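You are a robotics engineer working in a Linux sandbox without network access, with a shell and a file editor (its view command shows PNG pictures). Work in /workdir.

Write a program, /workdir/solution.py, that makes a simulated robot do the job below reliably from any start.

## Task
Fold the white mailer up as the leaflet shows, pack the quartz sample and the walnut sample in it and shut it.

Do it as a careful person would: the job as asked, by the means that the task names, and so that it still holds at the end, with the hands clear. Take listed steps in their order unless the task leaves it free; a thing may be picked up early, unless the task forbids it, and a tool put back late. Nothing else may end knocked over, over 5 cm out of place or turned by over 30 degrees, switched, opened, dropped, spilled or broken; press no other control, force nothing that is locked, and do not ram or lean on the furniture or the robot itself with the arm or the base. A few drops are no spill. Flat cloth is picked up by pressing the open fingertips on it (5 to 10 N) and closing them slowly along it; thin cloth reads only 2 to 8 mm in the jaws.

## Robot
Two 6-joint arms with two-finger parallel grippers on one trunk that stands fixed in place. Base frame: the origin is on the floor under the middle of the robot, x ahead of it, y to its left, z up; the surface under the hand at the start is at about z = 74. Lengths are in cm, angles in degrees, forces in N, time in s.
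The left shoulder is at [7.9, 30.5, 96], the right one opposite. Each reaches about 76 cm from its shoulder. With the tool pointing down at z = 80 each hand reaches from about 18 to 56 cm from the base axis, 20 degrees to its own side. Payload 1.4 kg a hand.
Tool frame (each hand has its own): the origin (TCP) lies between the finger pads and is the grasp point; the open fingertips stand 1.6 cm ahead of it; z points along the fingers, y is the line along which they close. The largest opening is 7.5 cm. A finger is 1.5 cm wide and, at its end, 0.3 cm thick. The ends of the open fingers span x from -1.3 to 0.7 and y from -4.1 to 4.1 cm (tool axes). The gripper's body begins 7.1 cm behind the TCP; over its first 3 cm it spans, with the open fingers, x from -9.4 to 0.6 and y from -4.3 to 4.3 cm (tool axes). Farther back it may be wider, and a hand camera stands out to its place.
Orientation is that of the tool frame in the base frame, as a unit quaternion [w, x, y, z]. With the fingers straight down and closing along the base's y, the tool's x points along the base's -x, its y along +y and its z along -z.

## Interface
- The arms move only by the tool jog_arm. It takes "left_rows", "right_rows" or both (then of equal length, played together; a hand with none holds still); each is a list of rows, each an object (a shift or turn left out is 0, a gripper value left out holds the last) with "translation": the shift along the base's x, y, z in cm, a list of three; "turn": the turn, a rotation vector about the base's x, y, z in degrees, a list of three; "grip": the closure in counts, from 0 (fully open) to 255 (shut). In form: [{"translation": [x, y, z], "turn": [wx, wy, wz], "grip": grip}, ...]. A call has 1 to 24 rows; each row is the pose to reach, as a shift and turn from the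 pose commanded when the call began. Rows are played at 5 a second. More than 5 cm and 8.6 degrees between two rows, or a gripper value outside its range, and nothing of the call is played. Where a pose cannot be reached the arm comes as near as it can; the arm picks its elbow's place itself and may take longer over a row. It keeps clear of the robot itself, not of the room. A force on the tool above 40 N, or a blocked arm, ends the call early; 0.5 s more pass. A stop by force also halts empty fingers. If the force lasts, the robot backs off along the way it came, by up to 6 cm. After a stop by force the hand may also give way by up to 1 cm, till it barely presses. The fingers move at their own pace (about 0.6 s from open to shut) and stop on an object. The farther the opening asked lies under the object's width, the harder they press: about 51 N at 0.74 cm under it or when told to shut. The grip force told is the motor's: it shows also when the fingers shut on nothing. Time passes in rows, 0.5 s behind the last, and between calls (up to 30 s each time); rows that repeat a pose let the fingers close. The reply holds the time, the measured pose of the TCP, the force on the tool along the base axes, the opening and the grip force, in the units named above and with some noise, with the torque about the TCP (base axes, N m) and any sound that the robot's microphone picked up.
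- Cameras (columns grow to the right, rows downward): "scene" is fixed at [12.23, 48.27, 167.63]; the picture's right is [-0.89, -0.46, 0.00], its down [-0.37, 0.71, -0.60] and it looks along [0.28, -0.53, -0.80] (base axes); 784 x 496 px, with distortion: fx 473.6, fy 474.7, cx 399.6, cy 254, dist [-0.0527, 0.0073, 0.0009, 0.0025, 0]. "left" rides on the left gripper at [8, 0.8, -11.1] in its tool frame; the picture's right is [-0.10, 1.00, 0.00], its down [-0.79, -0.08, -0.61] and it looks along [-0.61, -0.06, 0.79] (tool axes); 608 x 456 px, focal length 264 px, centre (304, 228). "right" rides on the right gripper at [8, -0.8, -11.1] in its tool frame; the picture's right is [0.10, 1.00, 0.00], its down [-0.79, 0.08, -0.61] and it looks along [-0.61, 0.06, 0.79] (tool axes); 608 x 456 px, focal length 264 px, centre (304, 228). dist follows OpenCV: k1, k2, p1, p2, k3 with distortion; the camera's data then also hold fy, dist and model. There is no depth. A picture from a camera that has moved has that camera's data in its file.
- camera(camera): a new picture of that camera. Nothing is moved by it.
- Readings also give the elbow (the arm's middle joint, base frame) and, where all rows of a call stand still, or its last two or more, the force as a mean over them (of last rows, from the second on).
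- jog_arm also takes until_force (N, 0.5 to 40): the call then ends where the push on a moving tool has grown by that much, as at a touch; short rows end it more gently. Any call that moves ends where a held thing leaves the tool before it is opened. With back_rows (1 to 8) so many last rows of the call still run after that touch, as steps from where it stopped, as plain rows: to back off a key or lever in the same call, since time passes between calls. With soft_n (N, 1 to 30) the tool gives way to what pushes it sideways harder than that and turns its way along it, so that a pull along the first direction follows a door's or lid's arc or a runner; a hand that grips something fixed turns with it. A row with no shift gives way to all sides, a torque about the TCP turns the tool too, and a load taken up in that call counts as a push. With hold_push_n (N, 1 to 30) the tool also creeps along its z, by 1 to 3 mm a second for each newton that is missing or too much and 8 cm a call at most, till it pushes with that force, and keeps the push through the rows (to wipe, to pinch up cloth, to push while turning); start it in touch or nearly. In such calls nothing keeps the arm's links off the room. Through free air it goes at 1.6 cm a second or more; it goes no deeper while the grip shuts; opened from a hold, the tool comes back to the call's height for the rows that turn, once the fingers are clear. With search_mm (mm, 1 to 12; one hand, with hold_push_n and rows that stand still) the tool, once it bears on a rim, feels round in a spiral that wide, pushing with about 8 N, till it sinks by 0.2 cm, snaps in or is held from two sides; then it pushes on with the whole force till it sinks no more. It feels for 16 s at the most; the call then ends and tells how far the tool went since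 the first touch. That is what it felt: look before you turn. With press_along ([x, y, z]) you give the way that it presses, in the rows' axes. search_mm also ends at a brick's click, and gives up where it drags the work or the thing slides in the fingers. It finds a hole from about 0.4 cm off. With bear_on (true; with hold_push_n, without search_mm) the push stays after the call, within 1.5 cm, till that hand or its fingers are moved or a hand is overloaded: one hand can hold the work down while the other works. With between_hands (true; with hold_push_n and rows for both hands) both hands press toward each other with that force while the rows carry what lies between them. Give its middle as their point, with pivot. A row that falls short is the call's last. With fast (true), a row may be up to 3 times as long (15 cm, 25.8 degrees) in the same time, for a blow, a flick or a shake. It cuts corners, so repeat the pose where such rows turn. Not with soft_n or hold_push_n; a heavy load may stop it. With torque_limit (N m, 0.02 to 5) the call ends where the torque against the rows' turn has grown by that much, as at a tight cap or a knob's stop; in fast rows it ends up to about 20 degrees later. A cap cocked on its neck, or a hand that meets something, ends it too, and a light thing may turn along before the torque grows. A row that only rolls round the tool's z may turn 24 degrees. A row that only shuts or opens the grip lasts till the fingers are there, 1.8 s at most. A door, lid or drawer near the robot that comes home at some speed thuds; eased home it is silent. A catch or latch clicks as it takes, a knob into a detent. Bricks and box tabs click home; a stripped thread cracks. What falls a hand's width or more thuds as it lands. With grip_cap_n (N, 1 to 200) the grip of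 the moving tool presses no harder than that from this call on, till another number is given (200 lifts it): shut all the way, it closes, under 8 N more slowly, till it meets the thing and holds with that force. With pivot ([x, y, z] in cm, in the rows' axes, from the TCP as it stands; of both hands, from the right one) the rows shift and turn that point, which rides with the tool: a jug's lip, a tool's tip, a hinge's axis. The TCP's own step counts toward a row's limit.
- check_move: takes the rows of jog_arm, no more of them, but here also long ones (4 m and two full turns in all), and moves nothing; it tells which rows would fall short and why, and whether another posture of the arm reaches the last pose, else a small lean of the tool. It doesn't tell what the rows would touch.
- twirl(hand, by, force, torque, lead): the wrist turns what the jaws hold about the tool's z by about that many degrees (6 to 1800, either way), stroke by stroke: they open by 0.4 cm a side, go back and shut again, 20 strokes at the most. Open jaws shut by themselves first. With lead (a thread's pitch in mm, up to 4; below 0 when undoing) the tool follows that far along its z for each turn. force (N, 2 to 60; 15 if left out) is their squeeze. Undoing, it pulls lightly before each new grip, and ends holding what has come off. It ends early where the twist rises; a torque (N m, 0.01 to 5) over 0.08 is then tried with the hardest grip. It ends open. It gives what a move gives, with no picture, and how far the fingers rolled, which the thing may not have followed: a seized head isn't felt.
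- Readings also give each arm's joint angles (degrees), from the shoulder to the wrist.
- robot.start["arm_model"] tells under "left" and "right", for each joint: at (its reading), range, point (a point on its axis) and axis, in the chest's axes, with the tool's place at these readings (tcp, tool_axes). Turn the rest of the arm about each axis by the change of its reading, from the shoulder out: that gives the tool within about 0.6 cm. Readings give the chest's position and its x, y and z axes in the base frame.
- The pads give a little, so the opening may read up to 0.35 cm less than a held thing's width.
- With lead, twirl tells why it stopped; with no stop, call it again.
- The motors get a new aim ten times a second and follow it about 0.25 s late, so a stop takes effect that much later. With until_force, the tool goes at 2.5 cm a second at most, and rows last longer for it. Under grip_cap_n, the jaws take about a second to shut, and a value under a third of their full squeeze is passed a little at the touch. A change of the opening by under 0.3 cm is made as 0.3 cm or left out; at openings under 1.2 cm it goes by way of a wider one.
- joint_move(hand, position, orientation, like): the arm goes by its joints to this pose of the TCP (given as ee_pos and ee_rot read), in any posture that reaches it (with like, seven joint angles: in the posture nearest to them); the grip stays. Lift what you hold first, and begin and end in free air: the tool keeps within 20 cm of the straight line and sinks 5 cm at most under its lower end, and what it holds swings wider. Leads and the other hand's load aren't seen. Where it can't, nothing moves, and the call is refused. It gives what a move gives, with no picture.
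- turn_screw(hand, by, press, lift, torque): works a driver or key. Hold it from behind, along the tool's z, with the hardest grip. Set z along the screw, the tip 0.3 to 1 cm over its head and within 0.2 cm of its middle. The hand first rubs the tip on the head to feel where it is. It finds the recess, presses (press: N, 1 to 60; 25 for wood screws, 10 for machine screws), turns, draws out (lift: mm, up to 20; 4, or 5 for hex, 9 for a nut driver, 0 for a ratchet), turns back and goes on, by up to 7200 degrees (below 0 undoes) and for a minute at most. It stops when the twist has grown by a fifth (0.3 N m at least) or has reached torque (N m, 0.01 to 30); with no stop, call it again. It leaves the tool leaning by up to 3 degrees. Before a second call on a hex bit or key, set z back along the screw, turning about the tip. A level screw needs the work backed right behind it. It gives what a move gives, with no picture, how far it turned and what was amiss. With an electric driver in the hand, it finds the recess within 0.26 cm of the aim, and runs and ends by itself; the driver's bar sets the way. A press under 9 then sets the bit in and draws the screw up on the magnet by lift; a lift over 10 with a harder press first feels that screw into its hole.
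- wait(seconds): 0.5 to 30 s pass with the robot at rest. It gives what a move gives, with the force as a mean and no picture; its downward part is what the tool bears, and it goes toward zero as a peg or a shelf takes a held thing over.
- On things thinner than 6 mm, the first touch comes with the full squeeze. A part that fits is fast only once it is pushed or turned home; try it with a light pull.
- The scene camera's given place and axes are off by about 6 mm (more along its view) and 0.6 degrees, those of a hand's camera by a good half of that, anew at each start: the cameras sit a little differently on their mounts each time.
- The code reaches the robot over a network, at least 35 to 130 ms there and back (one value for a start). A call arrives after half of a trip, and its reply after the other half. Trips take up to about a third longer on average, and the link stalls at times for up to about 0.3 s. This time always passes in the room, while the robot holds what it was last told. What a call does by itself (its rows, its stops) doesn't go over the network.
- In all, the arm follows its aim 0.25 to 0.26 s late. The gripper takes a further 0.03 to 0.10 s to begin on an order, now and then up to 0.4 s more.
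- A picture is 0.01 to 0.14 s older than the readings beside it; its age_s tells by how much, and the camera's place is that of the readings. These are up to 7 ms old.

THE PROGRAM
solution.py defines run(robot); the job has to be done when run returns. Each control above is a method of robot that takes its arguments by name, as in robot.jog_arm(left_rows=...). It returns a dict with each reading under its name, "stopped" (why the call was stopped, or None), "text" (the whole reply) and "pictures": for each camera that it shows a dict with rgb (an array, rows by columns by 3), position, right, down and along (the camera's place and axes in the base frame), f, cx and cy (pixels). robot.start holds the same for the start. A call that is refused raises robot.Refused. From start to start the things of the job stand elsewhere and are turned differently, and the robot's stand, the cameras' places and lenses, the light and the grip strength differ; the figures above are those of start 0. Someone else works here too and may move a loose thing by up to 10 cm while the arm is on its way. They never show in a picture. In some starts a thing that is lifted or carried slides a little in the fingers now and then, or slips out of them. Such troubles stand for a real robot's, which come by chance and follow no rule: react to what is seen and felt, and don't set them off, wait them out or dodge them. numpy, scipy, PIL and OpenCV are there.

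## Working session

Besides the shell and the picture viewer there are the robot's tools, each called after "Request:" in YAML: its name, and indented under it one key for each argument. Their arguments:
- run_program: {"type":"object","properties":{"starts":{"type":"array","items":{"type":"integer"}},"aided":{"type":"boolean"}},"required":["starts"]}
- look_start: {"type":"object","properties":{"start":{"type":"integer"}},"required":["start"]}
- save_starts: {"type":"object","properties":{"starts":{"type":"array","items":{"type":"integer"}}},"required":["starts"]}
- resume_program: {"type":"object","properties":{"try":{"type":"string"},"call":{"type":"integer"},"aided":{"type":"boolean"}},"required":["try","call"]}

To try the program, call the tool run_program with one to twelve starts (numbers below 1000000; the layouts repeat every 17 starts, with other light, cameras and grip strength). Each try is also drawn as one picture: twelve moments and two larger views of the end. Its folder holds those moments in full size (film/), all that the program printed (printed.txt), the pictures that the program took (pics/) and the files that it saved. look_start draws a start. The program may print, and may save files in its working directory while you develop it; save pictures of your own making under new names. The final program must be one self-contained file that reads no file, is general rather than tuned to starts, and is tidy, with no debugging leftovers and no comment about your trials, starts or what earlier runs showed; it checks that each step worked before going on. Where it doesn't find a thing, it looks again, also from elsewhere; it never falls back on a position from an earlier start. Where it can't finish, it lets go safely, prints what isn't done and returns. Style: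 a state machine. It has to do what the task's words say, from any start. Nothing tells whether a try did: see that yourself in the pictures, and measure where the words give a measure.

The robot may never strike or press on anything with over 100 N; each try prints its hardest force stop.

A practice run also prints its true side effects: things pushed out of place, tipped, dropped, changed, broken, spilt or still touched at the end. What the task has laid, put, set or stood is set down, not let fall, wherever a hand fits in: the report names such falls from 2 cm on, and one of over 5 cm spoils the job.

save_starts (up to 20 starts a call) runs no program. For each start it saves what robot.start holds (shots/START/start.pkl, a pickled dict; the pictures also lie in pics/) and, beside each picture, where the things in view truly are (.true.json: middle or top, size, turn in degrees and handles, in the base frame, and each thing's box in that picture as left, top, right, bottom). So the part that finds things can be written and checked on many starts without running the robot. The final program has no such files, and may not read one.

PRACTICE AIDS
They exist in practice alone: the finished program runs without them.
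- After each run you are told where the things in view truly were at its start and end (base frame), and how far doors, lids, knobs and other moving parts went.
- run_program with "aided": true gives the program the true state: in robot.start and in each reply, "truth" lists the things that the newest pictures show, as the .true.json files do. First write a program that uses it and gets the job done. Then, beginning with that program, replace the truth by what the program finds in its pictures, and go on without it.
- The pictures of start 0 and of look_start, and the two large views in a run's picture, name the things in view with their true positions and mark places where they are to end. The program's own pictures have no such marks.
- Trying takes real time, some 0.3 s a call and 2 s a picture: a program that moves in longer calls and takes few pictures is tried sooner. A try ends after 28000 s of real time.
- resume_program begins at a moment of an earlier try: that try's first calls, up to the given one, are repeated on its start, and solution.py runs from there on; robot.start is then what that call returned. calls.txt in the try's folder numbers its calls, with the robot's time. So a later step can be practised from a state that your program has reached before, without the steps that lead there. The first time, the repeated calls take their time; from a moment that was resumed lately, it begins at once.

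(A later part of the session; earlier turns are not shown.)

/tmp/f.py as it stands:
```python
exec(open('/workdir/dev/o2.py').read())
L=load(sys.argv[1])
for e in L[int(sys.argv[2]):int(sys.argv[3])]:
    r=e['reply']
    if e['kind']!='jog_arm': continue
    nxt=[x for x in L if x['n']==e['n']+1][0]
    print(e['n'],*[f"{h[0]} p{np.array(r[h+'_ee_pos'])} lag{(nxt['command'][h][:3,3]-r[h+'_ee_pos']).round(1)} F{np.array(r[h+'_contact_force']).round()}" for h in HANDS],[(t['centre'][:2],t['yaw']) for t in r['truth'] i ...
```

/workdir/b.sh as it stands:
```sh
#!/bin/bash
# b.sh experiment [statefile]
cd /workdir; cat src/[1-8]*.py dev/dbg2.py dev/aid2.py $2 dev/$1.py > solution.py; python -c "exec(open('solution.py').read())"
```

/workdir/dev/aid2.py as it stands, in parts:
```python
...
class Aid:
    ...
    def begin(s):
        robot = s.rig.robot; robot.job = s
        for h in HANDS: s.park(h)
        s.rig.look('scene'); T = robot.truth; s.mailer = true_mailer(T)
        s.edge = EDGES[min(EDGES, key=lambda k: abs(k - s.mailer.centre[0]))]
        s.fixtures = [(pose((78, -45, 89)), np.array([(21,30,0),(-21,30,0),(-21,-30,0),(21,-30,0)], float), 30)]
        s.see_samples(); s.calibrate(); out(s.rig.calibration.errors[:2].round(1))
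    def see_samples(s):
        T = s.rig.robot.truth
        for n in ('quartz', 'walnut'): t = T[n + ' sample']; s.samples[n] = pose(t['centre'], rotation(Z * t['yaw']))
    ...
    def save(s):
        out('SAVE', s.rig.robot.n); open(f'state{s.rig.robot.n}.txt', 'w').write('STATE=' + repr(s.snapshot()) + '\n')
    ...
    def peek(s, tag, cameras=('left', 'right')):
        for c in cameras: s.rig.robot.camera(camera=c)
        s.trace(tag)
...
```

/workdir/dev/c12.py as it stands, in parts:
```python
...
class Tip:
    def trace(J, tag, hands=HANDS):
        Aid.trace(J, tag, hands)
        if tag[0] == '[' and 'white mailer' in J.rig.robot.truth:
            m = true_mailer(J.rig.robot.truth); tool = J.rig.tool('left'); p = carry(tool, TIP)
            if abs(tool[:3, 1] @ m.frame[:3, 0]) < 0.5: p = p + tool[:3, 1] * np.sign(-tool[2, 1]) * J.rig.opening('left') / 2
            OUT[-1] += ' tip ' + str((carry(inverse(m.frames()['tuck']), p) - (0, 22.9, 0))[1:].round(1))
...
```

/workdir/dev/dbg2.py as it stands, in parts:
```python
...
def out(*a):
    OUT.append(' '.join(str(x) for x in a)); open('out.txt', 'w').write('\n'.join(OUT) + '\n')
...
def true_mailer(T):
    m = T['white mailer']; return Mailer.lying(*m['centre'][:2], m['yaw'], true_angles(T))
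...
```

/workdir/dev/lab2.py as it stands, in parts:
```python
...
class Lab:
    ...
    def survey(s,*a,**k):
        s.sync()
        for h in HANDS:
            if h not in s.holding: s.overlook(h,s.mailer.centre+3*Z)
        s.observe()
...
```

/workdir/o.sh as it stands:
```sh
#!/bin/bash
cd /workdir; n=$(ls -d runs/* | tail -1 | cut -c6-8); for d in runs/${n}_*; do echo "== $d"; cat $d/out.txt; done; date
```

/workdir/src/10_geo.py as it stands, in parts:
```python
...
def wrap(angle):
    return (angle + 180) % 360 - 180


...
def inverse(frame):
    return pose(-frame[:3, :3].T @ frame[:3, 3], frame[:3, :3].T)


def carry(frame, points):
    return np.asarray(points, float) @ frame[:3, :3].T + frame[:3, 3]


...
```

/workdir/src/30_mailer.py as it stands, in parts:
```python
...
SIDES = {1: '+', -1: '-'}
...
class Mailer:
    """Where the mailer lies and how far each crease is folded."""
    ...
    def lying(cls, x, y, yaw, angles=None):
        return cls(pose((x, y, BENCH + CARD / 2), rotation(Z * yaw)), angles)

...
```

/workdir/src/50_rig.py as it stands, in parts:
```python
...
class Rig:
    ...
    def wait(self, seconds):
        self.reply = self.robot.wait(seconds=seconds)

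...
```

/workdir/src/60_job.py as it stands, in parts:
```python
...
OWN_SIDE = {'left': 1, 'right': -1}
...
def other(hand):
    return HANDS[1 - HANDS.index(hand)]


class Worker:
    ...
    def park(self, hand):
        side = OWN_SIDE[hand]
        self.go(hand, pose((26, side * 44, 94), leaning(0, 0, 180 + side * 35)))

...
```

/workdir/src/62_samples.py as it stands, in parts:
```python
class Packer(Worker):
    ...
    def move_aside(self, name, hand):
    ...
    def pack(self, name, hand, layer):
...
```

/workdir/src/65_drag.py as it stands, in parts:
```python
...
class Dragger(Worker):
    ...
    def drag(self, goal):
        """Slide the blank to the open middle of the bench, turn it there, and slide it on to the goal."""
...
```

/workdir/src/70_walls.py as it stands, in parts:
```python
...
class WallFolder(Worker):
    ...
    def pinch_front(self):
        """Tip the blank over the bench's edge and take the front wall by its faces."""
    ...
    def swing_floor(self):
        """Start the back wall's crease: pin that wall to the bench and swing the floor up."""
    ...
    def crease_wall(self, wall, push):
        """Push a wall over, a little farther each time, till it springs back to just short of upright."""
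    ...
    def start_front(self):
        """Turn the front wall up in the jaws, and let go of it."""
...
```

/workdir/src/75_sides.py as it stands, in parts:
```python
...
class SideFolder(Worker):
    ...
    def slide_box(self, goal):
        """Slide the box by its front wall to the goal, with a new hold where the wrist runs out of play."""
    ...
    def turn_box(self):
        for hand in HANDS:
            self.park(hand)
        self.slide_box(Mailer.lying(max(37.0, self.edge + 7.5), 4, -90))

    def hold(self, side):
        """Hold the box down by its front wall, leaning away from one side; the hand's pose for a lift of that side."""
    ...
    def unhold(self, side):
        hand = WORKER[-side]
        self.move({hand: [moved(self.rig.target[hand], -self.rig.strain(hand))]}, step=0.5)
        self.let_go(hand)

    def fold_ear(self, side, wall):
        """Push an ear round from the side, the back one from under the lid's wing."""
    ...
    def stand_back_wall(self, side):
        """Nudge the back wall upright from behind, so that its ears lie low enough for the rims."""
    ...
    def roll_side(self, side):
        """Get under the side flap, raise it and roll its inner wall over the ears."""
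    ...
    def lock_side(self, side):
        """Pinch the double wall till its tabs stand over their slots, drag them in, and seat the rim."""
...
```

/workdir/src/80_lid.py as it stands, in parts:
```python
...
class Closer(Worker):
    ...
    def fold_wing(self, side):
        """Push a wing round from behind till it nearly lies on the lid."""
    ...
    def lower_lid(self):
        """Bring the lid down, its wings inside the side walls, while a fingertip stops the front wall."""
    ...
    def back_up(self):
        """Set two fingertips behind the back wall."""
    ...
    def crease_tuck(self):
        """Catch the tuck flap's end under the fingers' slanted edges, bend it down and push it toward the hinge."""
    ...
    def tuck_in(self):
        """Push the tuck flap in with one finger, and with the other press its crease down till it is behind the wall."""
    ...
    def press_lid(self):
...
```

```bash
cd /workdir && cat dev/dbg2.py dev/aid2.py; for f in c4 c6 c8 c9 c10 c11 c12 c13; do echo "#### $f"; cat dev/$f.py; done; cat dev/o2.py dev/mkstate.py
```

```text
# ---- dev only
import pickle
LOG = []; OUT = []; HIDE = False
KNOWN = ('stopped','text','time_s','pictures','truth','chest position','chest axes','taken')
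def out(*a):
    OUT.append(' '.join(str(x) for x in a)); open('out.txt', 'w').write('\n'.join(OUT) + '\n')
np.set_printoptions(suppress=True, precision=2, linewidth=220, formatter={'float_kind': lambda v: f'{v:.3g}'})
class Spy:
    def __init__(s, robot): s.r = robot; s.start = robot.start; s.Refused = robot.Refused; s.n = 0; s.truth = {t['name']: t for t in robot.start.get('truth') or []}; s.fresh = set(s.truth); s.t = 0; s.rig = None; s.job = None
    def __getattr__(s, name):
        def f(**k):
            before = s.job.snapshot() if s.job else None
            r = getattr(s.r, name)(**k); s.n += 1; s.t = r.get('time_s', s.t)
            if r.get('truth') is not None: s.fresh = {t['name'] for t in r['truth']}; s.truth.update({t['name']: t for t in r['truth']})
            LOG.append(dict(kind=name, n=s.n, args={a: b for a, b in k.items() if not a.endswith('rows')}, reply=dict(r), rows={a: b[-1] for a, b in k.items() if a.endswith('rows')}, before=before))
            if name != 'camera':
                extra = {a: b for a, b in r.items() if a not in KNOWN and not any(a.endswith(e) for e in ('ee_pos','ee_rot','contact_force','moment','opening','grasp_force','joint angles','elbow','mean force',"tool's z of"))}
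                if extra or r.get('stopped'): out('   !', s.n, (r.get('stopped') or '')[:90], str({a: b for a, b in extra.items() if not a.startswith('stopped')})[:200])
            return r
        return f
TN = {'front wall':'front','back wall':'back','lid':'lid','tuck flap':'tuck'}
for _w, _t in (('right','+'),('left','-')):
    TN.update({f'{_w} front ear':'front ear'+_t, f'{_w} back ear':'back ear'+_t, f'{_w} outer wall':'outer'+_t, f'{_w} wall top':'rim'+_t, f'{_w} inner wall':'inner'+_t, f'{_w} lid wing':'wing'+_t})
def short(n): return ''.join(w[0] for w in n[:-1].split()) + n[-1] if n[-1] in '+-' else n
def true_angles(T): return {TN[n[13:]]: t['now'] for n, t in T.items() if 'now' in t and n[13:] in TN}
def true_mailer(T):
    m = T['white mailer']; return Mailer.lying(*m['centre'][:2], m['yaw'], true_angles(T))
def show(g, tag='', hands=()):
    s = g.robot; m = s.truth.get('white mailer'); txt = ''
    if m: txt = f"{m['centre']} y{m['yaw']} t{m['tilt']}{'' if 'white mailer' in s.fresh else '?'} " + ' '.join(f"{short(TN[n[13:]])}={t['now']:.0f}{'' if n in s.fresh else '?'}" for n, t in s.truth.items() if 'now' in t and abs(t['now']) > 1.5 and not (TN[n[13:]][:3] not in ('lid', 'tuc', 'win') and HIDE and abs(t['now'] - 90) < 4.5))
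    for h in hands: txt += f" | {h[0]} s{g.strain(h).round(1)} F{g.force(h).round()} o{g.opening(h)}"
    out(f'[{s.n} t={s.t:.0f}] {tag}: {txt}')
def dev_run(robot, main):
    spy = Spy(robot); LOG.append(dict(kind='start', n=0, reply=dict(robot.start)))
    try: main(spy)
    finally: pickle.dump(LOG, open('log.pkl', 'wb'))
EDGES={48.6:22.7,41.5:18.2,53.5:18,43.6:23.5,48.4:32,39.0:23,40.3:23.5,42.5:23,45.5:28,46.0:27,31.3:18.3,38.2:19,38.3:25,44.4:27.5,39.6:18.5,44.5:21.3,49.9:23.5}
class Aid:
    def trace(s, tag, hands=HANDS):
        if tag == 'seen':
            m = s.mailer; out(f"      seen {m.centre.round(1)} y{m.yaw:.1f} " + ' '.join(f'{short(n)}={a:.0f}' for n, a in m.angles.items() if abs(a) > 1.5 and not (HIDE and n[:3] not in ('lid', 'tuc', 'win') and abs(a - 90) < 4.5)), ['%d/%d' % agreement([v], m) for v in s.views]); hands = ()
        show(s.rig, tag, hands)
    def begin(s):
        robot = s.rig.robot; robot.job = s
        for h in HANDS: s.park(h)
        s.rig.look('scene'); T = robot.truth; s.mailer = true_mailer(T)
        s.edge = EDGES[min(EDGES, key=lambda k: abs(k - s.mailer.centre[0]))]
        s.fixtures = [(pose((78, -45, 89)), np.array([(21,30,0),(-21,30,0),(-21,-30,0),(21,-30,0)], float), 30)]
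        s.see_samples(); s.calibrate(); out(s.rig.calibration.errors[:2].round(1))
    def see_samples(s):
        T = s.rig.robot.truth
        for n in ('quartz', 'walnut'): t = T[n + ' sample']; s.samples[n] = pose(t['centre'], rotation(Z * t['yaw']))
    def snapshot(s):
        if s.mailer is None: return None
        return dict(errors=s.rig.calibration.errors.round(3).tolist(), frame=s.mailer.frame.round(5).tolist(), angles={k: round(float(a), 1) for k, a in s.mailer.angles.items()}, edge=s.edge, packed=list(s.packed), command={h: c.round(5).tolist() for h, c in s.rig.command.items()}, target={h: c.round(5).tolist() for h, c in s.rig.target.items()}, holding=list(s.holding), jaws={h: float(j) for h, j in s.rig.jaws.items()}, samples={k: f.round(4).tolist() for k, f in s.samples.items()})
    def save(s):
        out('SAVE', s.rig.robot.n); open(f'state{s.rig.robot.n}.txt', 'w').write('STATE=' + repr(s.snapshot()) + '\n')
    def restore(s):
        s.rig.robot.job = s; s.rig.calibration = Calibration(np.array(STATE['errors'])); s.mailer = Mailer(np.array(STATE['frame']), STATE['angles']); s.edge = STATE['edge']; s.packed = list(STATE.get('packed', ())); s.holding.update(STATE.get('holding', ()))
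        s.rig.command = {h: np.array(c) for h, c in STATE['command'].items()}; s.rig.target = {h: np.array(c) for h, c in STATE['target'].items()}; s.rig.jaws = STATE['jaws']; s.samples = {k: np.array(f) for k, f in STATE['samples'].items()}
        s.fixtures = [(pose((78, -45, 89)), np.array([(21,30,0),(-21,30,0),(-21,-30,0),(21,-30,0)], float), 30)]
    def peek(s, tag, cameras=('left', 'right')):
        for c in cameras: s.rig.robot.camera(camera=c)
        s.trace(tag)
def run(robot):
    def guarded(spy):
        try: main(spy)
        except Exception as e:
            import traceback; out('FAIL', repr(e), [f'{t.name}:{t.lineno}' for t in traceback.extract_tb(e.__traceback__)][2:])
        for c in CAMERAS: spy.camera(camera=c)
    dev_run(robot, guarded)
def fine(J, tag, h='left', t='-'):
    rig = J.rig; a = true_angles(rig.robot.truth); v = [a.get(k + t, 0) for k in ('outer', 'rim', 'inner')]
    o, ri, i = np.radians(v); px = 9.85 + 6.37 * np.cos(o) + 0.67 * np.cos(o + ri); pz = 6.37 * np.sin(o) + 0.67 * np.sin(o + ri); s = o + ri + i
    out(rig.robot.n, tag, v, 'tab x %.2f z %.3f' % (px + 6.46 * np.cos(s), pz + 6.46 * np.sin(s) - 0.15 * abs(np.cos(s)) - 0.15), 'o', rig.opening(h), rig.reply[h + '_grasp_force'], 'F', rig.force(h).round(), 's', rig.strain(h).round(1), 'tip z %.1f' % (carry(rig.tool(h), TIP)[2] - BENCH))
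#### c4
class Exp(WallFolder, Dragger, Packer): pass
def main(robot):
    J = type('J', (Aid, Exp), {})(robot); J.begin(); J.see_samples()
    for n, h in (('quartz', 'left'), ('walnut', 'right')):
        if abs(J.samples[n][1, 3]) < 44: J.move_aside(n, h)
    J.drag(Mailer.lying(J.edge + 11.7, np.interp(J.edge, (21, 22, 32), (18, 14, 11)), 185)); J.save()
    J.pinch_front(); J.swing_floor(); J.save(); J.fold_back(); J.save()
#### c6
class Exp(WallFolder, Dragger, Packer): pass
def main(robot):
    J = type('J', (Aid, Exp), {})(robot); J.restore()
    J.holding = {'left'}; J.survey([J.mailer.level()], ['front', 'back']); J.holding = set()
    J.start_front(); J.crease_wall('front', J.push_front); J.save()
#### c8
class Exp(SideFolder, WallFolder, Dragger, Packer): pass
def main(robot):
    J = type('J', (Aid, Exp), {})(robot); J.restore()
    J.mailer = J.mailer.folded({'lid': 0, 'wing+': 0, 'wing-': 0, 'front ear+': -8, 'front ear-': -8, 'back ear+': -10, 'back ear-': -10})
    J.hold(1); J.trace('holding')
    J.fold_ear(1, 'back'); J.fold_ear(1, 'front'); J.unhold(1); J.survey([J.mailer], ['front ear+', 'back ear+', 'front', 'back'])
    J.hold(-1); J.fold_ear(-1, 'back'); J.fold_ear(-1, 'front'); J.unhold(-1); J.survey([J.mailer], ['front ear-', 'back ear-', 'front', 'back']); J.save()
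    J.hold(-1); J.stand_back_wall(-1); J.trace('stood')
    J.roll_side(-1); J.let_go('left', 3.0, 7); J.trace('let go')
    J.survey([J.mailer.folded({'outer-': 90, 'rim-': 90, 'inner-': 90})]); J.save()
#### c9
class Exp(SideFolder, WallFolder, Dragger, Packer): pass
def main(robot):
    J = type('J', (Aid, Exp), {})(robot); J.restore()
    for side in (-1, 1):
        J.hold(side)
        if side < 0: J.stand_back_wall(side)
        J.roll_side(side); J.lock_side(side); J.unhold(side); J.survey([J.mailer]); J.save()
#### c10
HIDE = True
class Exp(Closer, SideFolder, WallFolder, Dragger, Packer): pass
def samples(J):
    T = J.rig.robot.truth; B = inverse(true_mailer(T).frame)
    out('    ', [(n, carry(B, T[n + ' sample']['centre']).round(1), round(wrap(T[n + ' sample']['yaw'] - T['white mailer']['yaw'])), T[n + ' sample']['tilt']) for n in ('quartz', 'walnut')])
def main(robot):
    J = type('J', (Aid, Exp), {})(robot); J.restore()
    for layer, (name, hand) in enumerate((('quartz', 'left'), ('walnut', 'right'))):
        J.slide_box(Mailer.lying(max(41, J.edge + 16), -3 * OWN_SIDE[hand], -90 + 38 * OWN_SIDE[hand]))
        J.park(other(hand)); J.pack(name, hand, layer); J.survey([J.mailer]); samples(J)
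    J.slide_box(Mailer.lying(max(37.0, J.edge + 7.5), 0, -90)); samples(J); J.save()
#### c11
HIDE = True
class Exp(Closer, SideFolder, WallFolder, Dragger, Packer): pass
def main(robot):
    J = type('J', (Aid, Exp), {})(robot); J.restore()
    for side in (-1, 1):
        J.hold(side); J.fold_wing(side); J.trace('rest'); J.unhold(side); J.survey([J.mailer], ['wing' + SIDES[side]]); J.save()
    J.slide_box(Mailer.lying(max(38.0, J.edge + 12), 0, 180)); J.save()
#### c12
HIDE = True
class Exp(Closer, SideFolder, WallFolder, Dragger, Packer): pass
class Tip:
    def trace(J, tag, hands=HANDS):
        Aid.trace(J, tag, hands)
        if tag[0] == '[' and 'white mailer' in J.rig.robot.truth:
            m = true_mailer(J.rig.robot.truth); tool = J.rig.tool('left'); p = carry(tool, TIP)
            if abs(tool[:3, 1] @ m.frame[:3, 0]) < 0.5: p = p + tool[:3, 1] * np.sign(-tool[2, 1]) * J.rig.opening('left') / 2
            OUT[-1] += ' tip ' + str((carry(inverse(m.frames()['tuck']), p) - (0, 22.9, 0))[1:].round(1))
def main(robot):
    J = type('J', (Tip, Aid, Exp), {})(robot); J.restore()
    J.back_up(); J.crease_tuck(); J.save(); J.tuck_in(); J.save(); J.press_lid(); J.holding.clear(); J.survey([J.mailer], ['lid']); J.rig.wait(20); J.peek('end')
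#### c13
HIDE = True
class Exp(Closer, SideFolder, WallFolder, Dragger, Packer): pass
def tipinfo(J):
    T = J.rig.robot.truth; m = true_mailer(T); a = m.angles
    for h in HANDS:
        p = carry(J.rig.tool(h), TIP); q = carry(inverse(m.frames()['tuck']), p) - (0, 22.9, 0)
        out('    ', h, 'box', (carry(inverse(m.frame), p) + Z * 0.15).round(2), 'tuck', q.round(2))
def main(robot):
    J = type('J', (Aid, Exp), {})(robot); J.restore()
    J.peek('a', ('left',)); tipinfo(J)
    for k in range(5):
        J.move({'left': [raised(J.rig.target['left'], -0.4)]}, rest=1); J.peek('b', ('left',) if k in (1, 3) else ()); tipinfo(J)
import sys,glob,pickle,time
for _f in sorted(glob.glob('/workdir/src/[1-5]*.py')): exec(compile(open(_f).read(),_f,'exec'))
exec(open('/workdir/dev/dbg2.py').read())
def load(pat):
    return pickle.load(open(sorted(glob.glob(f'/workdir/runs/{pat}*'))[-1]+'/log.pkl','rb'))
class Fake:
    def __init__(s,start): s.start=start
def views_of(L,cal=None):
    g=Rig(Fake(L[0]['reply'])); V=[]; T={t['name']:t for t in L[0]['reply'].get('truth') or []}
    if cal: g.calibration=cal
    for e in L[1:]:
        r=e['reply']; T.update({t['name']:t for t in r.get('truth') or []})
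        if e['kind']=='camera':
            c=e['args']['camera']; v=g.view(c,r['pictures'][c]); v.n=e['n']; v.truth=dict(T); v.reply=g.reply; V.append(v)
        elif 'left_ee_pos' in r: g.reply=r
    return V
def overlay(v,m,scale=1,reach=3):
    im=cv2.resize(v.rgb,None,fx=scale,fy=scale,interpolation=cv2.INTER_CUBIC); c=cv2.resize(v.clear,None,fx=scale,fy=scale)
    im[cv2.morphologyEx((c>.5).astype('u1'),cv2.MORPH_GRADIENT,np.ones((2,2)))>0]=(0,120,255)
    e=Edges(v,m); o,s=e.search(reach)
    for p,a,b in zip(e.pixels,o,s): cv2.circle(im,tuple((((p+.5)*scale-.5)*16).astype(int)),24,(0,200,0) if b>.5 and abs(a)<1.5 else (255,200,0) if b>.5 else (255,0,0),-1,cv2.LINE_AA,4)
    cv2.putText(im,f'{getattr(v,"n","")} {v.camera}',(4,14),0,.5,(255,0,255),1)
    return im
def sheet(ims,cols=2,name='a.png',scale=1):
    h=max(i.shape[0] for i in ims); w=max(i.shape[1] for i in ims); M=np.zeros((h*-(-len(ims)//cols),w*cols,3),'u1')
    for k,i in enumerate(ims): M[k//cols*h:k//cols*h+i.shape[0],k%cols*w:k%cols*w+i.shape[1]]=i
    cv2.imwrite('/workdir/pics/'+name,cv2.resize(M,None,fx=scale,fy=scale,interpolation=cv2.INTER_AREA)[...,::-1])
def state_of(pat,n=None):
    d=sorted(glob.glob(f'/workdir/runs/{pat}*'))[-1]; f=f'{d}/state{n}.txt' if n else sorted(glob.glob(d+'/state*.txt'))[0]
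    return eval(open(f).read()[6:])
def cal_of(pat): return Calibration(np.array(state_of(pat)['errors']))
def brief(m): return f"{m.centre.round(1)} y{m.yaw:.1f} t{math.degrees(math.acos(min(1,m.frame[2,2]))):.1f} "+' '.join(f'{short(n)}={a:.0f}' for n,a in m.angles.items() if abs(a)>1.2)
# mkstate.py RUN n : the program's state after its call n -> /tmp/state.txt; prints the try's call number
exec(open('/workdir/dev/o2.py').read())
L=load(sys.argv[1]); n=int(sys.argv[2]); e=[e for e in L if e['n']==n+1][0]
open('/tmp/state.txt','w').write('STATE='+repr(e['before'])+'\n')
d=sorted(glob.glob(f'/workdir/runs/{sys.argv[1]}*'))[-1]; total=len(open(d+'/calls.txt').read().strip().split('\n'))
print(d.split('/')[-1],'call',total-L[-1]['n']+n)
```

```bash
cd /workdir && df -h . | tail -1; du -sh runs; ls runs/047*; ls runs/047*/pics | head -5; cat > dev/c14.py <<'EOF'
HIDE = True
class Exp(Closer, SideFolder, WallFolder, Dragger, Packer): pass
def samples(J):
    T = J.rig.robot.truth; B = inverse(true_mailer(T).frame)
    out('    ', [(n, carry(B, T[n + ' sample']['centre']).round(1), round(wrap(T[n + ' sample']['yaw'] - T['white mailer']['yaw'])), T[n + ' sample']['tilt']) for n in ('quartz', 'walnut')])
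def main(robot):
    J = type('J', (Aid, Exp), {})(robot); J.begin(); J.see_samples()
    for n, h in (('quartz', 'left'), ('walnut', 'right')):
        if abs(J.samples[n][1, 3]) < 44: J.move_aside(n, h)
    J.drag(Mailer.lying(J.edge + 11.7, np.interp(J.edge, (21, 22, 32), (18, 14, 11)), 185)); J.save()
    J.pinch_front(); J.holding.add('left'); J.swing_floor(); J.save()
    J.crease_wall('back', J.push_back); J.save()
    J.start_front(); J.crease_wall('front', J.push_front); J.save()
    J.turn_box(); J.save()
    for side in (1, -1):
        t = SIDES[side]
        J.hold(side); J.fold_ear(side, 'back'); J.fold_ear(side, 'front'); J.unhold(side); J.survey([J.mailer], ['front ear' + t, 'back ear' + t, 'front', 'back']); J.save()
    for side in (-1, 1):
        J.hold(side)
        if side < 0: J.stand_back_wall(side)
        J.roll_side(side); J.lock_side(side); J.unhold(side); J.survey([J.mailer]); J.save()
    for layer, (name, hand) in enumerate((('quartz', 'left'), ('walnut', 'right'))):
        J.slide_box(Mailer.lying(max(41, J.edge + 16), -3 * OWN_SIDE[hand], -90 + 38 * OWN_SIDE[hand]))
        J.park(other(hand)); J.pack(name, hand, layer); J.survey([J.mailer]); samples(J)
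    J.slide_box(Mailer.lying(max(37.0, J.edge + 7.5), 0, -90)); samples(J); J.save()
    for side in (-1, 1):
        J.hold(side); J.fold_wing(side); J.trace('rest'); J.unhold(side); J.survey([J.mailer], ['wing' + SIDES[side]]); J.save()
    J.slide_box(Mailer.lying(max(38.0, J.edge + 12), 7, 180)); J.save()
    J.lower_lid(); J.save()
    J.back_up(); J.crease_tuck(); J.save(); J.tuck_in(); J.save(); J.press_lid(); J.holding.clear(); J.survey([J.mailer], ['lid']); J.rig.wait(20); J.peek('end')
EOF
./b.sh c14; cat shots/0/pics/*scene*.true.json | head -c 2500; ls shots/0 shots/0/pics
```

```text
/dev/vda        252G  2.8G   79G   4% /
1.4G	runs
calls.txt
film
film.png
log.pkl
out.txt
pics
printed.txt
solution.py
state16.txt
state30.txt
631_scene.json
631_scene.png
645_left.json
645_left.png
646_right.json
{"time_s": 0.0, "things": [{"name": "white mailer", "centre": [48.6, -21.3, 74.1], "size": [19.6, 11.3, 0.3], "yaw": -39.0, "tilt": 0, "foot_top_z": [74.0, 74.3], "box": [369, 193, 440, 260]}, {"name": "quartz sample", "centre": [49.8, 19.7, 74.9], "size": [10.0, 5.0, 1.8], "yaw": -124.0, "tilt": 0, "foot_top_z": [74.0, 75.8], "box": [315, 330, 328, 337]}, {"name": "white mailer inside", "top": [48.8, -21.0, 74.3], "size": [15.2, 8.6], "yaw": -39.0}, {"name": "walnut sample", "centre": [32.3, -52.7, 74.9], "size": [10.0, 5.0, 1.8], "yaw": -122.0, "tilt": 0, "foot_top_z": [74.0, 75.8], "box": [487, 156, 526, 183]}, {"name": "white mailer front wall", "centre": [43.0, -28.1, 74.1], "moves": "turns", "axis": [-0.78, 0.63, 0.0], "pivot": [45.0, -25.7, 74.1], "now": 0.0, "shut_open": [90.0, 0.0], "box": [409, 187, 461, 245]}, {"name": "white mailer left front ear", "centre": [33.8, -20.5, 74.1], "handles": [[32.5, -18.9, 74.1]], "moves": "turns", "axis": [0.63, 0.78, 0.0],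 "pivot": [35.6, -22.2, 74.1], "now": -0.0, "shut_open": [90.0, 0.0], "box": [441, 237, 465, 260]}, {"name": "white mailer left outer wall", "centre": [38.5, -13.1, 74.1], "moves": "turns", "axis": [0.63, 0.78, 0.0], "pivot": [40.9, -15.1, 74.1], "now": -0.0, "shut_open": [90.0, 0.0], "box": [398, 246, 451, 280]}, {"name": "white mailer right front ear", "centre": [52.4, -35.6, 74.1], "handles": [[54.2, -36.5, 74.1]], "moves": "turns", "axis": [-0.63, -0.78, 0.0], "pivot": [50.3, -34.2, 74.1], "now": -0.0, "shut_open": [90.0, 0.0], "box": [403, 176, 429, 193]}, {"name": "white mailer left wall top", "centre": [35.8, -10.9, 74.1], "moves": "turns", "axis": [0.63, 0.78, 0.0], "pivot": [36.1, -11.1, 74.1], "now": 0.0, "shut_open": [90.0, 0.0], "box": [409, 265, 451, 281]}, {"name": "white mailer left inner wall", "centre": [33.1, -8.8, 74.1], "handles": [[31.3, -7.3, 74.1]], "moves": "turns", "axis": [0.63, 0.78, 0.0], "pivot": [35.5, -10.7, 74.1], "now": 0.0, "shut_open": [90.0, 0.0], "box": [410, 267, 461, 303]}, {"name": "white mailer right outer wall", "centre": [58.7, -29.5, 74.1], "moves": "turns", "axis": [-0.63, -0.78, 0.0], "pivot": [56.2, -27.5, 74.1], "now": -0.0, "shut_open": [90.0, 0.0], "box": [361, 177, 408, 204]}, {"name": "white mailer left back ear", "centre": [44.7, -7.0, 74.1], "handles": [[43.0, -6.1, 74.1]], "moves": "turns", "axis": [0.63, 0.78, 0.0], "pivot": [46.8, -8.4, 74.1], "now": 0.0, "shut_open": [90.0, 0.0], "box": [373, 259, 404, 282]}, {"name": "white mailer backshots/0:
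pics
start.pkl

shots/0/pics:
000_left.json
000_left.png
000_left.true.json
000_right.json
000_right.png
000_right.true.json
000_scene.json
000_scene.png
000_scene.true.json
```

Request:
run_program:
  starts: [2,4,0]
  aided: true

```text
start 2: the program ran to its end; ended at 310 s after 162 calls; force stops 0; side effects: none; picture: runs/048_start2/film.png
truly, at the start (base frame, cm): white mailer middle [53.5, 13.6, 74.1], turned 126.0 degrees; quartz sample middle [28.4, 30.8, 74.9], turned 176.0 degrees; white mailer inside top [53.2, 13.4, 74.3], turned 126.0 degrees; walnut sample middle [45.6, -16.3, 74.9], turned 115.0 degrees; white mailer tuck flap middle [32.8, -1.7, 74.1], turned to -0.0 degrees (shut 90.0, open 0.0); white mailer lid middle [39.5, 3.2, 74.1], turned to -0.0 degrees (shut 90.0, open 0.0); white mailer right lid wing middle [32.9, 12.1, 74.1], turned to 0.0 degrees (shut 90.0, open 0.0); white mailer left lid wing middle [46.0, -5.6, 74.1], turned to 0.0 degrees (shut 90.0, open 0.0); white mailer right inner wall middle [41.7, 29.6, 74.1], turned to 0.0 degrees (shut 90.0, open 0.0); white mailer right back ear middle [39.5, 18.1, 74.1], turned to 0.0 degrees (shut 90.0, open 0.0); white mailer right wall top middle [43.8, 26.9, 74.1], turned to 0.0 degrees (shut 90.0, open 0.0); white mailer right outer wall middle [45.8, 24.1, 74.1], turned to -0.0 degrees (shut 90.0, open 0.0); white mailer back wall middle [46.4, 8.4, 74.1], turned to -0.0 degrees (shut 90.0, open 0.0); white mailer left back ear middle [53.7, -1.2, 74.1], turned to 0.0 degrees (shut 90.0, open 0.0); white mailer right front ear middle [53.4, 28.4, 74.1], turned to -0.0 degrees (shut 90.0, open 0.0); white mailer left outer wall middle [61.3,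 3.1, 74.1], turned to -0.0 degrees (shut 90.0, open 0.0)
truly, at the end (base frame, cm): white mailer middle [32.1, 17.4, 74.2], turned -178.0 degrees; quartz sample middle [32.7, 51.5, 74.9], turned 151.0 degrees; white mailer inside top [32.1, 17.0, 74.3], turned -178.0 degrees; walnut sample middle [29.8, -49.5, 74.9], turned 119.0 degrees; white mailer lid middle [32.7, -0.1, 74.1], turned to 0.0 degrees (shut 90.0, open 0.0); white mailer front wall middle [31.9, 26.1, 74.2], turned to -0.0 degrees (shut 90.0, open 0.0); white mailer tuck flap middle [33.0, -8.3, 74.2], turned to 0.0 degrees (shut 90.0, open 0.0); white mailer back wall middle [32.4, 8.6, 74.2], turned to -0.0 degrees (shut 90.0, open 0.0); white mailer right lid wing middle [21.7, -0.5, 74.2], turned to 0.1 degrees (shut 90.0, open 0.0); white mailer left lid wing middle [43.7, 0.3, 74.2], turned to 0.0 degrees (shut 90.0, open 0.0); white mailer right back ear middle [20.4, 8.3, 74.2], turned to 0.1 degrees (shut 90.0, open 0.0); white mailer right front ear middle [19.9, 25.6, 74.2], turned to 0.1 degrees (shut 90.0, open 0.0); white mailer left front ear middle [43.8, 26.4, 74.2], turned to 0.0 degrees (shut 90.0, open 0.0); white mailer right outer wall middle [19.1, 17.0, 74.2], turned to -0.0 degrees (shut 90.0, open 0.0); white mailer left outer wall middle [45.1, 17.8, 74.2], turned to 0.0 degrees (shut 90.0, open 0.0); white mailer left back ear middle [44.4, 9.1, 74.2], turned to 0.1 degrees (shut 90.0, open 0.0)
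truly, parts that move: white mailer tuck flap turns from 90 (shut) to 0 (open) degrees: -0 at the start, -0 to -0 on the way, 0 at the end; white mailer lid turns from 90 (shut) to 0 (open) degrees: -0 at the start, -0 to -0 on the way, 0 at the end; white mailer right lid wing turns from 90 (shut) to 0 (open) degrees: 0 at the start, 0 to 0.1 on the way, 0.1 at the end; white mailer left lid wing turns from 90 (shut) to 0 (open) degrees: 0 at the start, 0 to 0 on the way, 0 at the end; white mailer right inner wall turns from 90 (shut) to 0 (open) degrees: 0 at the start, 0 to 0 on the way, 0 at the end; white mailer right back ear turns from 90 (shut) to 0 (open) degrees: 0 at the start, 0 to 0.1 on the way, 0.1 at the end; white mailer right wall top turns from 90 (shut) to 0 (open) degrees: 0 at the start, 0 to 0.1 on the way, 0.1 at the end; white mailer right outer wall turns from 90 (shut) to 0 (open) degrees: -0 at the start, -0 to -0 on the way, -0 at the end

start 4: the program ran to its end; ended at 308 s after 160 calls; force stops 0; side effects: sample mailer front is still touched; picture: runs/048_start4/film.png
truly, at the start (base frame, cm): white mailer middle [48.4, -5.3, 74.1], turned 31.0 degrees; quartz sample middle [44.7, 41.6, 74.9], turned -149.0 degrees; white mailer inside top [48.2, -4.9, 74.3], turned 31.0 degrees; walnut sample middle [47.5, -38.9, 74.9], turned -168.0 degrees; white mailer left inner wall middle [31.4, -15.6, 74.1], turned to -0.0 degrees (shut 90.0, open 0.0); white mailer left wall top middle [34.3, -13.8, 74.1], turned to -0.0 degrees (shut 90.0, open 0.0); white mailer left outer wall middle [37.3, -12.0, 74.1], turned to -0.0 degrees (shut 90.0, open 0.0); white mailer left back ear middle [33.7, -4.1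, 74.1], turned to 0.0 degrees (shut 90.0, open 0.0); white mailer left front ear middle [42.7, -18.9, 74.1], turned to -0.0 degrees (shut 90.0, open 0.0); white mailer left lid wing middle [29.9, 4.0, 74.1], turned to 0.0 degrees (shut 90.0, open 0.0); white mailer back wall middle [43.9, 2.3, 74.1], turned to -0.0 degrees (shut 90.0, open 0.0); white mailer front wall middle [53.0, -12.8, 74.1], turned to 0.0 degrees (shut 90.0, open 0.0); white mailer lid middle [39.4, 9.6, 74.1], turned to -0.0 degrees (shut 90.0, open 0.0); white mailer tuck flap middle [35.1, 16.7, 74.1], turned to -0.0 degrees (shut 90.0, open 0.0); white mailer right back ear middle [54.2, 8.4, 74.1], turned to 0.0 degrees (shut 90.0, open 0.0); white mailer right outer wall middle [59.6, 1.5, 74.1], turned to -0.0 degrees (shut 90.0, open 0.0)
truly, at the end (base frame, cm): white mailer middle [43.4, 11.3, 74.7], turned -179.0 degrees; quartz sample middle [40.8, 50.4, 74.9], turned -179.0 degrees; white mailer inside top [43.4, 10.9, 74.8], turned -179.0 degrees; walnut sample middle [41.1, -49.4, 74.9], turned -179.0 degrees; white mailer front wall middle [43.2, 19.8, 76.6], turned to 18.4 degrees (shut 90.0, open 0.0); white mailer tuck flap middle [43.9, -11.5, 84.5], turned to 0.0 degrees (shut 90.0, open 0.0); white mailer left front ear middle [55.1, 20.0, 76.5], turned to 0.1 degrees (shut 90.0, open 0.0); white mailer right front ear middle [31.2, 19.4, 76.5], turned to 0.1 degrees (shut 90.0, open 0.0); white mailer lid middle [43.7, -4.4, 80.2], turned to 0.5 degrees (shut 90.0, open 0.0); white mailer left outer wall middle [56.3, 11.6, 74.8], turned to 0.8 degrees (shut 90.0, open 0.0); white mailer left lid wing middle [54.7, -4.2, 80.2], turned to 0.0 degrees (shut 90.0, open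 0.0); white mailer right outer wall middle [30.4, 11.0, 74.7], turned to 0.5 degrees (shut 90.0, open 0.0); white mailer left wall top middle [59.8, 11.7, 74.8], turned to 0.1 degrees (shut 90.0, open 0.0); white mailer back wall middle [43.6, 3.0, 75.8], turned to 36.4 degrees (shut 90.0, open 0.0); white mailer right lid wing middle [32.7, -4.7, 80.3], turned to 1.3 degrees (shut 90.0, open 0.0); white mailer left inner wall middle [63.3, 11.8, 74.9], turned to 0.0 degrees (shut 90.0, open 0.0)
truly, parts that move: white mailer left inner wall turns from 90 (shut) to 0 (open) degrees: -0 at the start, -0 to -0 on the way, 0 at the end; white mailer left wall top turns from 90 (shut) to 0 (open) degrees: -0 at the start, -0 to 0.2 on the way, 0.1 at the end; white mailer left outer wall turns from 90 (shut) to 0 (open) degrees: -0 at the start, -0.4 to 0.9 on the way, 0.8 at the end; white mailer left back ear turns from 90 (shut) to 0 (open) degrees: 0 at the start, 0 to 0.1 on the way, 0.1 at the end; white mailer left front ear turns from 90 (shut) to 0 (open) degrees: -0 at the start, -0 to 0.1 on the way, 0.1 at the end; white mailer left lid wing turns from 90 (shut) to 0 (open) degrees: 0 at the start, 0 to 0 on the way, 0 at the end; white mailer back wall turns from 90 (shut) to 0 (open) degrees: -0 at the start, -0.9 to 77.6 on the way, 36.4 at the end; white mailer front wall turns from 90 (shut) to 0 (open) degrees: 0 at the start, 0 to 18.4 on the way, 18.4 at the end

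start 0: the program ran to its end; ended at 154 s after 72 calls; force stops 1, the hardest at 40 N; side effects: sample mailer is still touched; sample mailer right front ear is still touched; sample mailer left back ear is still touched; sample mailer right side is still touched; picture: runs/048_start0/film.png
truly, at the start (base frame, cm): white mailer middle [48.6, -21.3, 74.1], turned -39.0 degrees; quartz sample middle [49.8, 19.7, 74.9], turned -124.0 degrees; white mailer inside top [48.8, -21.0, 74.3], turned -39.0 degrees; walnut sample middle [32.3, -52.7, 74.9], turned -122.0 degrees; white mailer front wall middle [43.0, -28.1, 74.1], turned to 0.0 degrees (shut 90.0, open 0.0); white mailer left front ear middle [33.8, -20.5, 74.1], turned to -0.0 degrees (shut 90.0, open 0.0); white mailer left outer wall middle [38.5, -13.1, 74.1], turned to -0.0 degrees (shut 90.0, open 0.0); white mailer right front ear middle [52.4, -35.6, 74.1], turned to -0.0 degrees (shut 90.0, open 0.0); white mailer left wall top middle [35.8, -10.9, 74.1], turned to 0.0 degrees (shut 90.0, open 0.0); white mailer left inner wall middle [33.1, -8.8, 74.1], turned to 0.0 degrees (shut 90.0, open 0.0); white mailer right outer wall middle [58.7, -29.5, 74.1], turned to -0.0 degrees (shut 90.0, open 0.0); white mailer left back ear middle [44.7, -7.0, 74.1], turned to 0.0 degrees (shut 90.0, open 0.0); white mailer back wall middle [54.1, -14.5, 74.1], turned to -0.0 degrees (shut 90.0, open 0.0); white mailer right wall top middle [61.4, -31.7, 74.1], turned to 0.0 degrees (shut 90.0, open 0.0); white mailer right inner wall middle [64.0, -33.9, 74.1], turned to 0.0 degrees (shut 90.0, open 0.0); white mailer right back ear middle [63.3, -22.2, 74.1], turned to 0.0 degrees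 (shut 90.0, open 0.0)
truly, at the end (base frame, cm): white mailer middle [34.6, 5.7, 74.2], turned -89.0 degrees; quartz sample middle [32.7, 50.0, 74.9], turned -124.0 degrees; white mailer inside top [35.0, 5.7, 74.3], turned -89.0 degrees; white mailer left back ear middle [43.0, 17.9, 74.1], turned to -0.0 degrees (shut 90.0, open 0.0); white mailer right front ear middle [26.3, -6.5, 74.2], turned to 0.1 degrees (shut 90.0, open 0.0); white mailer right outer wall middle [34.9, -7.3, 74.2], turned to 0.0 degrees (shut 90.0, open 0.0); white mailer left lid wing middle [51.8, 17.1, 74.2], turned to 0.0 degrees (shut 90.0, open 0.0); white mailer right wall top middle [35.0, -10.8, 74.2], turned to 0.3 degrees (shut 90.0, open 0.0); white mailer front wall middle [25.9, 5.5, 74.2], turned to 0.0 degrees (shut 90.0, open 0.0); white mailer left outer wall middle [34.3, 18.7, 74.2], turned to 0.0 degrees (shut 90.0, open 0.0); white mailer back wall middle [43.4, 5.9, 74.2], turned to -0.0 degrees (shut 90.0, open 0.0); white mailer left wall top middle [34.2, 22.1, 74.2], turned to -0.0 degrees (shut 90.0, open 0.0); white mailer right inner wall middle [35.1, -14.2, 74.2], turned to 0.1 degrees (shut 90.0, open 0.0); white mailer lid middle [52.1, 6.1, 74.2], turned to 0.0 degrees (shut 90.0, open 0.0); white mailer left inner wall middle [34.1, 25.6, 74.2], turned to 0.0 degrees (shut 90.0, open 0.0); white mailer right back ear middle [43.6, -6.1, 74.2], turned to 0.0 degrees (shut 90.0, open 0.0)
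truly, parts that move: white mailer front wall turns from 90 (shut) to 0 (open) degrees: 0 at the start, 0 to 0 on the way, 0 at the end; white mailer left front ear turns from 90 (shut) to 0 (open) degrees: -0 at the start, -0 to -0 on the way, 0 at the end; white mailer left outer wall turns from 90 (shut) to 0 (open) degrees: -0 at the start, -0 to -0 on the way, 0 at the end; white mailer right front ear turns from 90 (shut) to 0 (open) degrees: -0 at the start, -0 to 0.1 on the way, 0.1 at the end; white mailer left wall top turns from 90 (shut) to 0 (open) degrees: 0 at the start, 0 to 0 on the way, -0 at the end; white mailer left inner wall turns from 90 (shut) to 0 (open) degrees: 0 at the start, 0 to 0 on the way, 0 at the end; white mailer right outer wall turns from 90 (shut) to 0 (open) degrees: -0 at the start, -0 to -0 on the way, 0 at the end; white mailer left back ear turns from 90 (shut) to 0 (open) degrees: 0 at the start, 0 to 0 on the way, -0 at the end
```

```bash
cd /workdir && ./o.sh | cut -c1-260
```

```text
== runs/048_start0
[[1 0.1 0.5 3.3 0.8 1 0.3 0 -0.6 -0.4 -0.1 0.2]
 [0.6 0.1 0.2 0.5 -0.1 0.8 -0.1 0.1 -0.3 -0.2 -0 0.2]]
[38 t=83] taken: [48.6, -21.3, 74.1] y-39.0 t0  | l s[0.4 -0.1 -1] F[1 2 15] o0.0
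[39 t=88] left: [48.6, -21.3, 74.1] y-39.0 t0  | l s[-0.2 2 -1.1] F[4 -5 29] o0.0
      seen [42 -7.6 74.2] y-39.8  ['169/177', '146/150', '84/87']
[52 t=113] seen: [42.8, -8.1, 74.2] y-41.0 t0 
      seen [34.9 3.6 74.2] y-39.9  ['158/167', '136/154', '88/91']
[63 t=136] seen: [35.9, 3.2, 74.2] y-41.0 t0 
   ! 69 stopped in row 4 (right hand): the force on the tool passed its limit at 40 N (the reading {'stops so far': '1, the hardest at 40 N'}
FAIL Setback('a move was cut short') ['drag:1055', 'stroke:1084', 'move:869']
== runs/048_start2
[[0.9 0.5 0 4.3 0.6 1.1 0.1 -0.2 -0.1 0.3 0.2 0.5]
 [1.1 0.3 0.1 0.8 -0.1 -1.3 0.1 -0 -0.4 -0.1 -0 -0.3]]
[38 t=82] taken: [53.5, 13.6, 74.1] y126.0 t0  | l s[0.5 -1.8 -1.2] F[5 2 29] o0.0
[39 t=85] left: [53.5, 13.6, 74.1] y126.0 t0  | l s[1.2 1.5 -1.4] F[2 -4 21] o0.0
[44 t=95] taken: [53.5, 13.6, 74.1] y126.0 t0  | r s[-0 -0 -0.2] F[-3 -1 1] o4.91
[46 t=100] left: [53.5, 13.6, 74.1] y126.0 t0  | r s[0.2 -0 -0.3] F[-3 4 18] o4.91
      seen [42.5 10.1 74.2] y126.9  ['142/144', '173/187', '90/102']
[60 t=128] seen: [43.6, 9.3, 74.2] y126.0 t0 
      seen [39.4 12.1 74.2] y167.1  ['162/164', '160/177', '88/101']
[71 t=152] seen: [40.7, 11.4, 74.2] y166.0 t0 
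      seen [31.3 17.9 74.2] y-178.6  ['173/188', '150/175', '81/126']
[82 t=174] seen: [32.7, 17.2, 74.2] y-180.0 t0 
      seen [31.2 17.9 74.2] y-178.2  ['167/180', '152/178', '68/118']
[93 t=194] seen: [32.5, 17.3, 74.2] y-179.0 t0 
      seen [31.1 17.9 74.2] y-178.0  ['168/182', '153/179', '68/118']
[104 t=213] seen: [32.4, 17.3, 74.2] y-179.0 t0 
      seen [30.8 17.9 74.2] y-177.3  ['164/178', '151/178', '67/119']
[115 t=233] seen: [32.1, 17.4, 74.2] y-178.0 t0 
      seen [30.9 18 74.2] y-177.2  ['161/175', '153/178', '66/118']
[126 t=252] seen: [32.1, 17.4, 74.2] y-178.0 t0 
      seen [30.8 18 74.2] y-177.2  ['166/179', '152/178', '66/118']
[137 t=271] seen: [32.1, 17.4, 74.2] y-178.0 t0 
      seen [30.8 18 74.2] y-177.2  ['163/178', '153/178', '66/118']
[148 t=290] seen: [32.1, 17.4, 74.2] y-178.0 t0 
      seen [30.8 17.9 74.2] y-177.3  ['163/177', '152/178', '66/118']
[159 t=309] seen: [32.1, 17.4, 74.2] y-178.0 t0 
FAIL Setback('the blank will not slide into place') ['drag:1057']
== runs/048_start4
[[-0.5 0.2 0.2 -0.6 -0.4 1.4 -0.6 -0.2 0.4 -0.1 -0.2 -0]
 [-1 -0.2 1.1 1.3 -0.1 -0.2 0.1 -0.1 0.1 0.2 0.2 -0.2]]
[38 t=85] taken: [48.4, -5.3, 74.1] y31.0 t0  | l s[-0 0.2 0] F[-1 0 0] o4.97
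[39 t=88] left: [48.4, -5.3, 74.1] y31.0 t0  | l s[-0.1 0.1 -0.1] F[0 -1 -1] o4.97
[44 t=96] taken: [48.4, -5.3, 74.1] y31.0 t0  | r s[0.1 0.1 -0.1] F[2 -1 2] o4.92
[45 t=99] left: [48.4, -5.3, 74.1] y31.0 t0  | r s[0.2 0 -0.2] F[-1 1 2] o4.92
      seen [47.6 1.6 74.2] y30.5  ['164/166', '157/158', '167/177']
[58 t=122] seen: [48.0, 2.3, 74.2] y31.0 t0 
      seen [49 6 74.2] y73.9  ['150/156', '160/164', '115/116']
[69 t=145] seen: [49.3, 6.6, 74.2] y75.0 t0 
      seen [49.7 9.2 74.2] y111.9  ['128/129', '173/180', '152/174']
[80 t=167] seen: [49.9, 10.0, 74.2] y113.0 t0 
      seen [46.6 11.5 74.2] y148.8  ['152/153', '167/172', '150/173']
[91 t=189] seen: [46.8, 12.2, 74.2] y150.0 t0 
      seen [46.2 12.7 74.2] y172.9  ['150/150', '171/181', '128/142']
[102 t=212] seen: [46.4, 13.3, 74.2] y174.0 t0 
      seen [44.9 11.6 74.2] y-179.9  ['152/152', '175/185', '126/140']
[113 t=235] seen: [45.2, 12.2, 74.2] y-179.0 t0 
      seen [44.6 11.3 74.2] y-178.4  ['150/150', '176/184', '126/138']
[124 t=255] seen: [44.7, 12.0, 74.2] y-178.0 t0 
SAVE 124
      seen [44.3 11.7 76.3] y-178.2 o+=-8 ['48/57', '43/50', '165/183']
[131 t=266] seen: [44.5, 12.0, 76.2] y-177.0 t9 o+=-9
      seen [43.9 11.8 77.4] y-177.9 o+=-8 ['29/50', '34/40', '166/185']
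[135 t=269] seen: [44.1, 12.1, 77.3] y-177.0 t15 o+=-9
[137 t=275] pinched: [44.2, 12.0, 76.8] y-177.0 t13 front=17 o+=-11 | l s[0.2 0.2 -0.7] F[-0 1 1] o0.23 | r s[0.1 -0.1 -0.2] F[-2 -3 3] o0.0
      seen [44.6 10.9 74.4] y-179.2 front=40 ['57/88', '107/138', '124/148']
[143 t=281] seen: [44.8, 11.4, 74.8] y-178.0 t6 back=6 front=17
      seen [43.1 10.8 74.3] y-179.5 front=28 ['66/85', '83/166', '116/147']
[147 t=282] seen: [43.3, 11.2, 74.7] y-179.0 t5 back=5 front=18
[149 t=289] pinned: [43.3, 11.2, 74.7] y-179.0 t5 back=5 front=18 | l s[-0.1 0.2 -0.7] F[1 0 -1] o0.23 | r s[0.1 -0.5 -1.3] F[-1 -2 7] o0.0
[151 t=299] swung 84: [43.3, 6.9, 80.2] y-178.0 t81 back=78 front=7 lid=4 | l s[0 -0.7 0] F[-2 3 -4] o0.23 | r s[0.1 -0.9 -1.6] F[-1 -1 8] o0.0
      seen [43.3 11.2 74.5] y-178.7 front=25 back=39 ['17/44', '53/85', '9/54']
[157 t=307] seen: [43.4, 11.3, 74.7] y-179.0 t6 back=36 front=18
FAIL Setback('the mailer does not look as it should') ['swing_floor:1164', 'observe:964']
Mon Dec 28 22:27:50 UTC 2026
```

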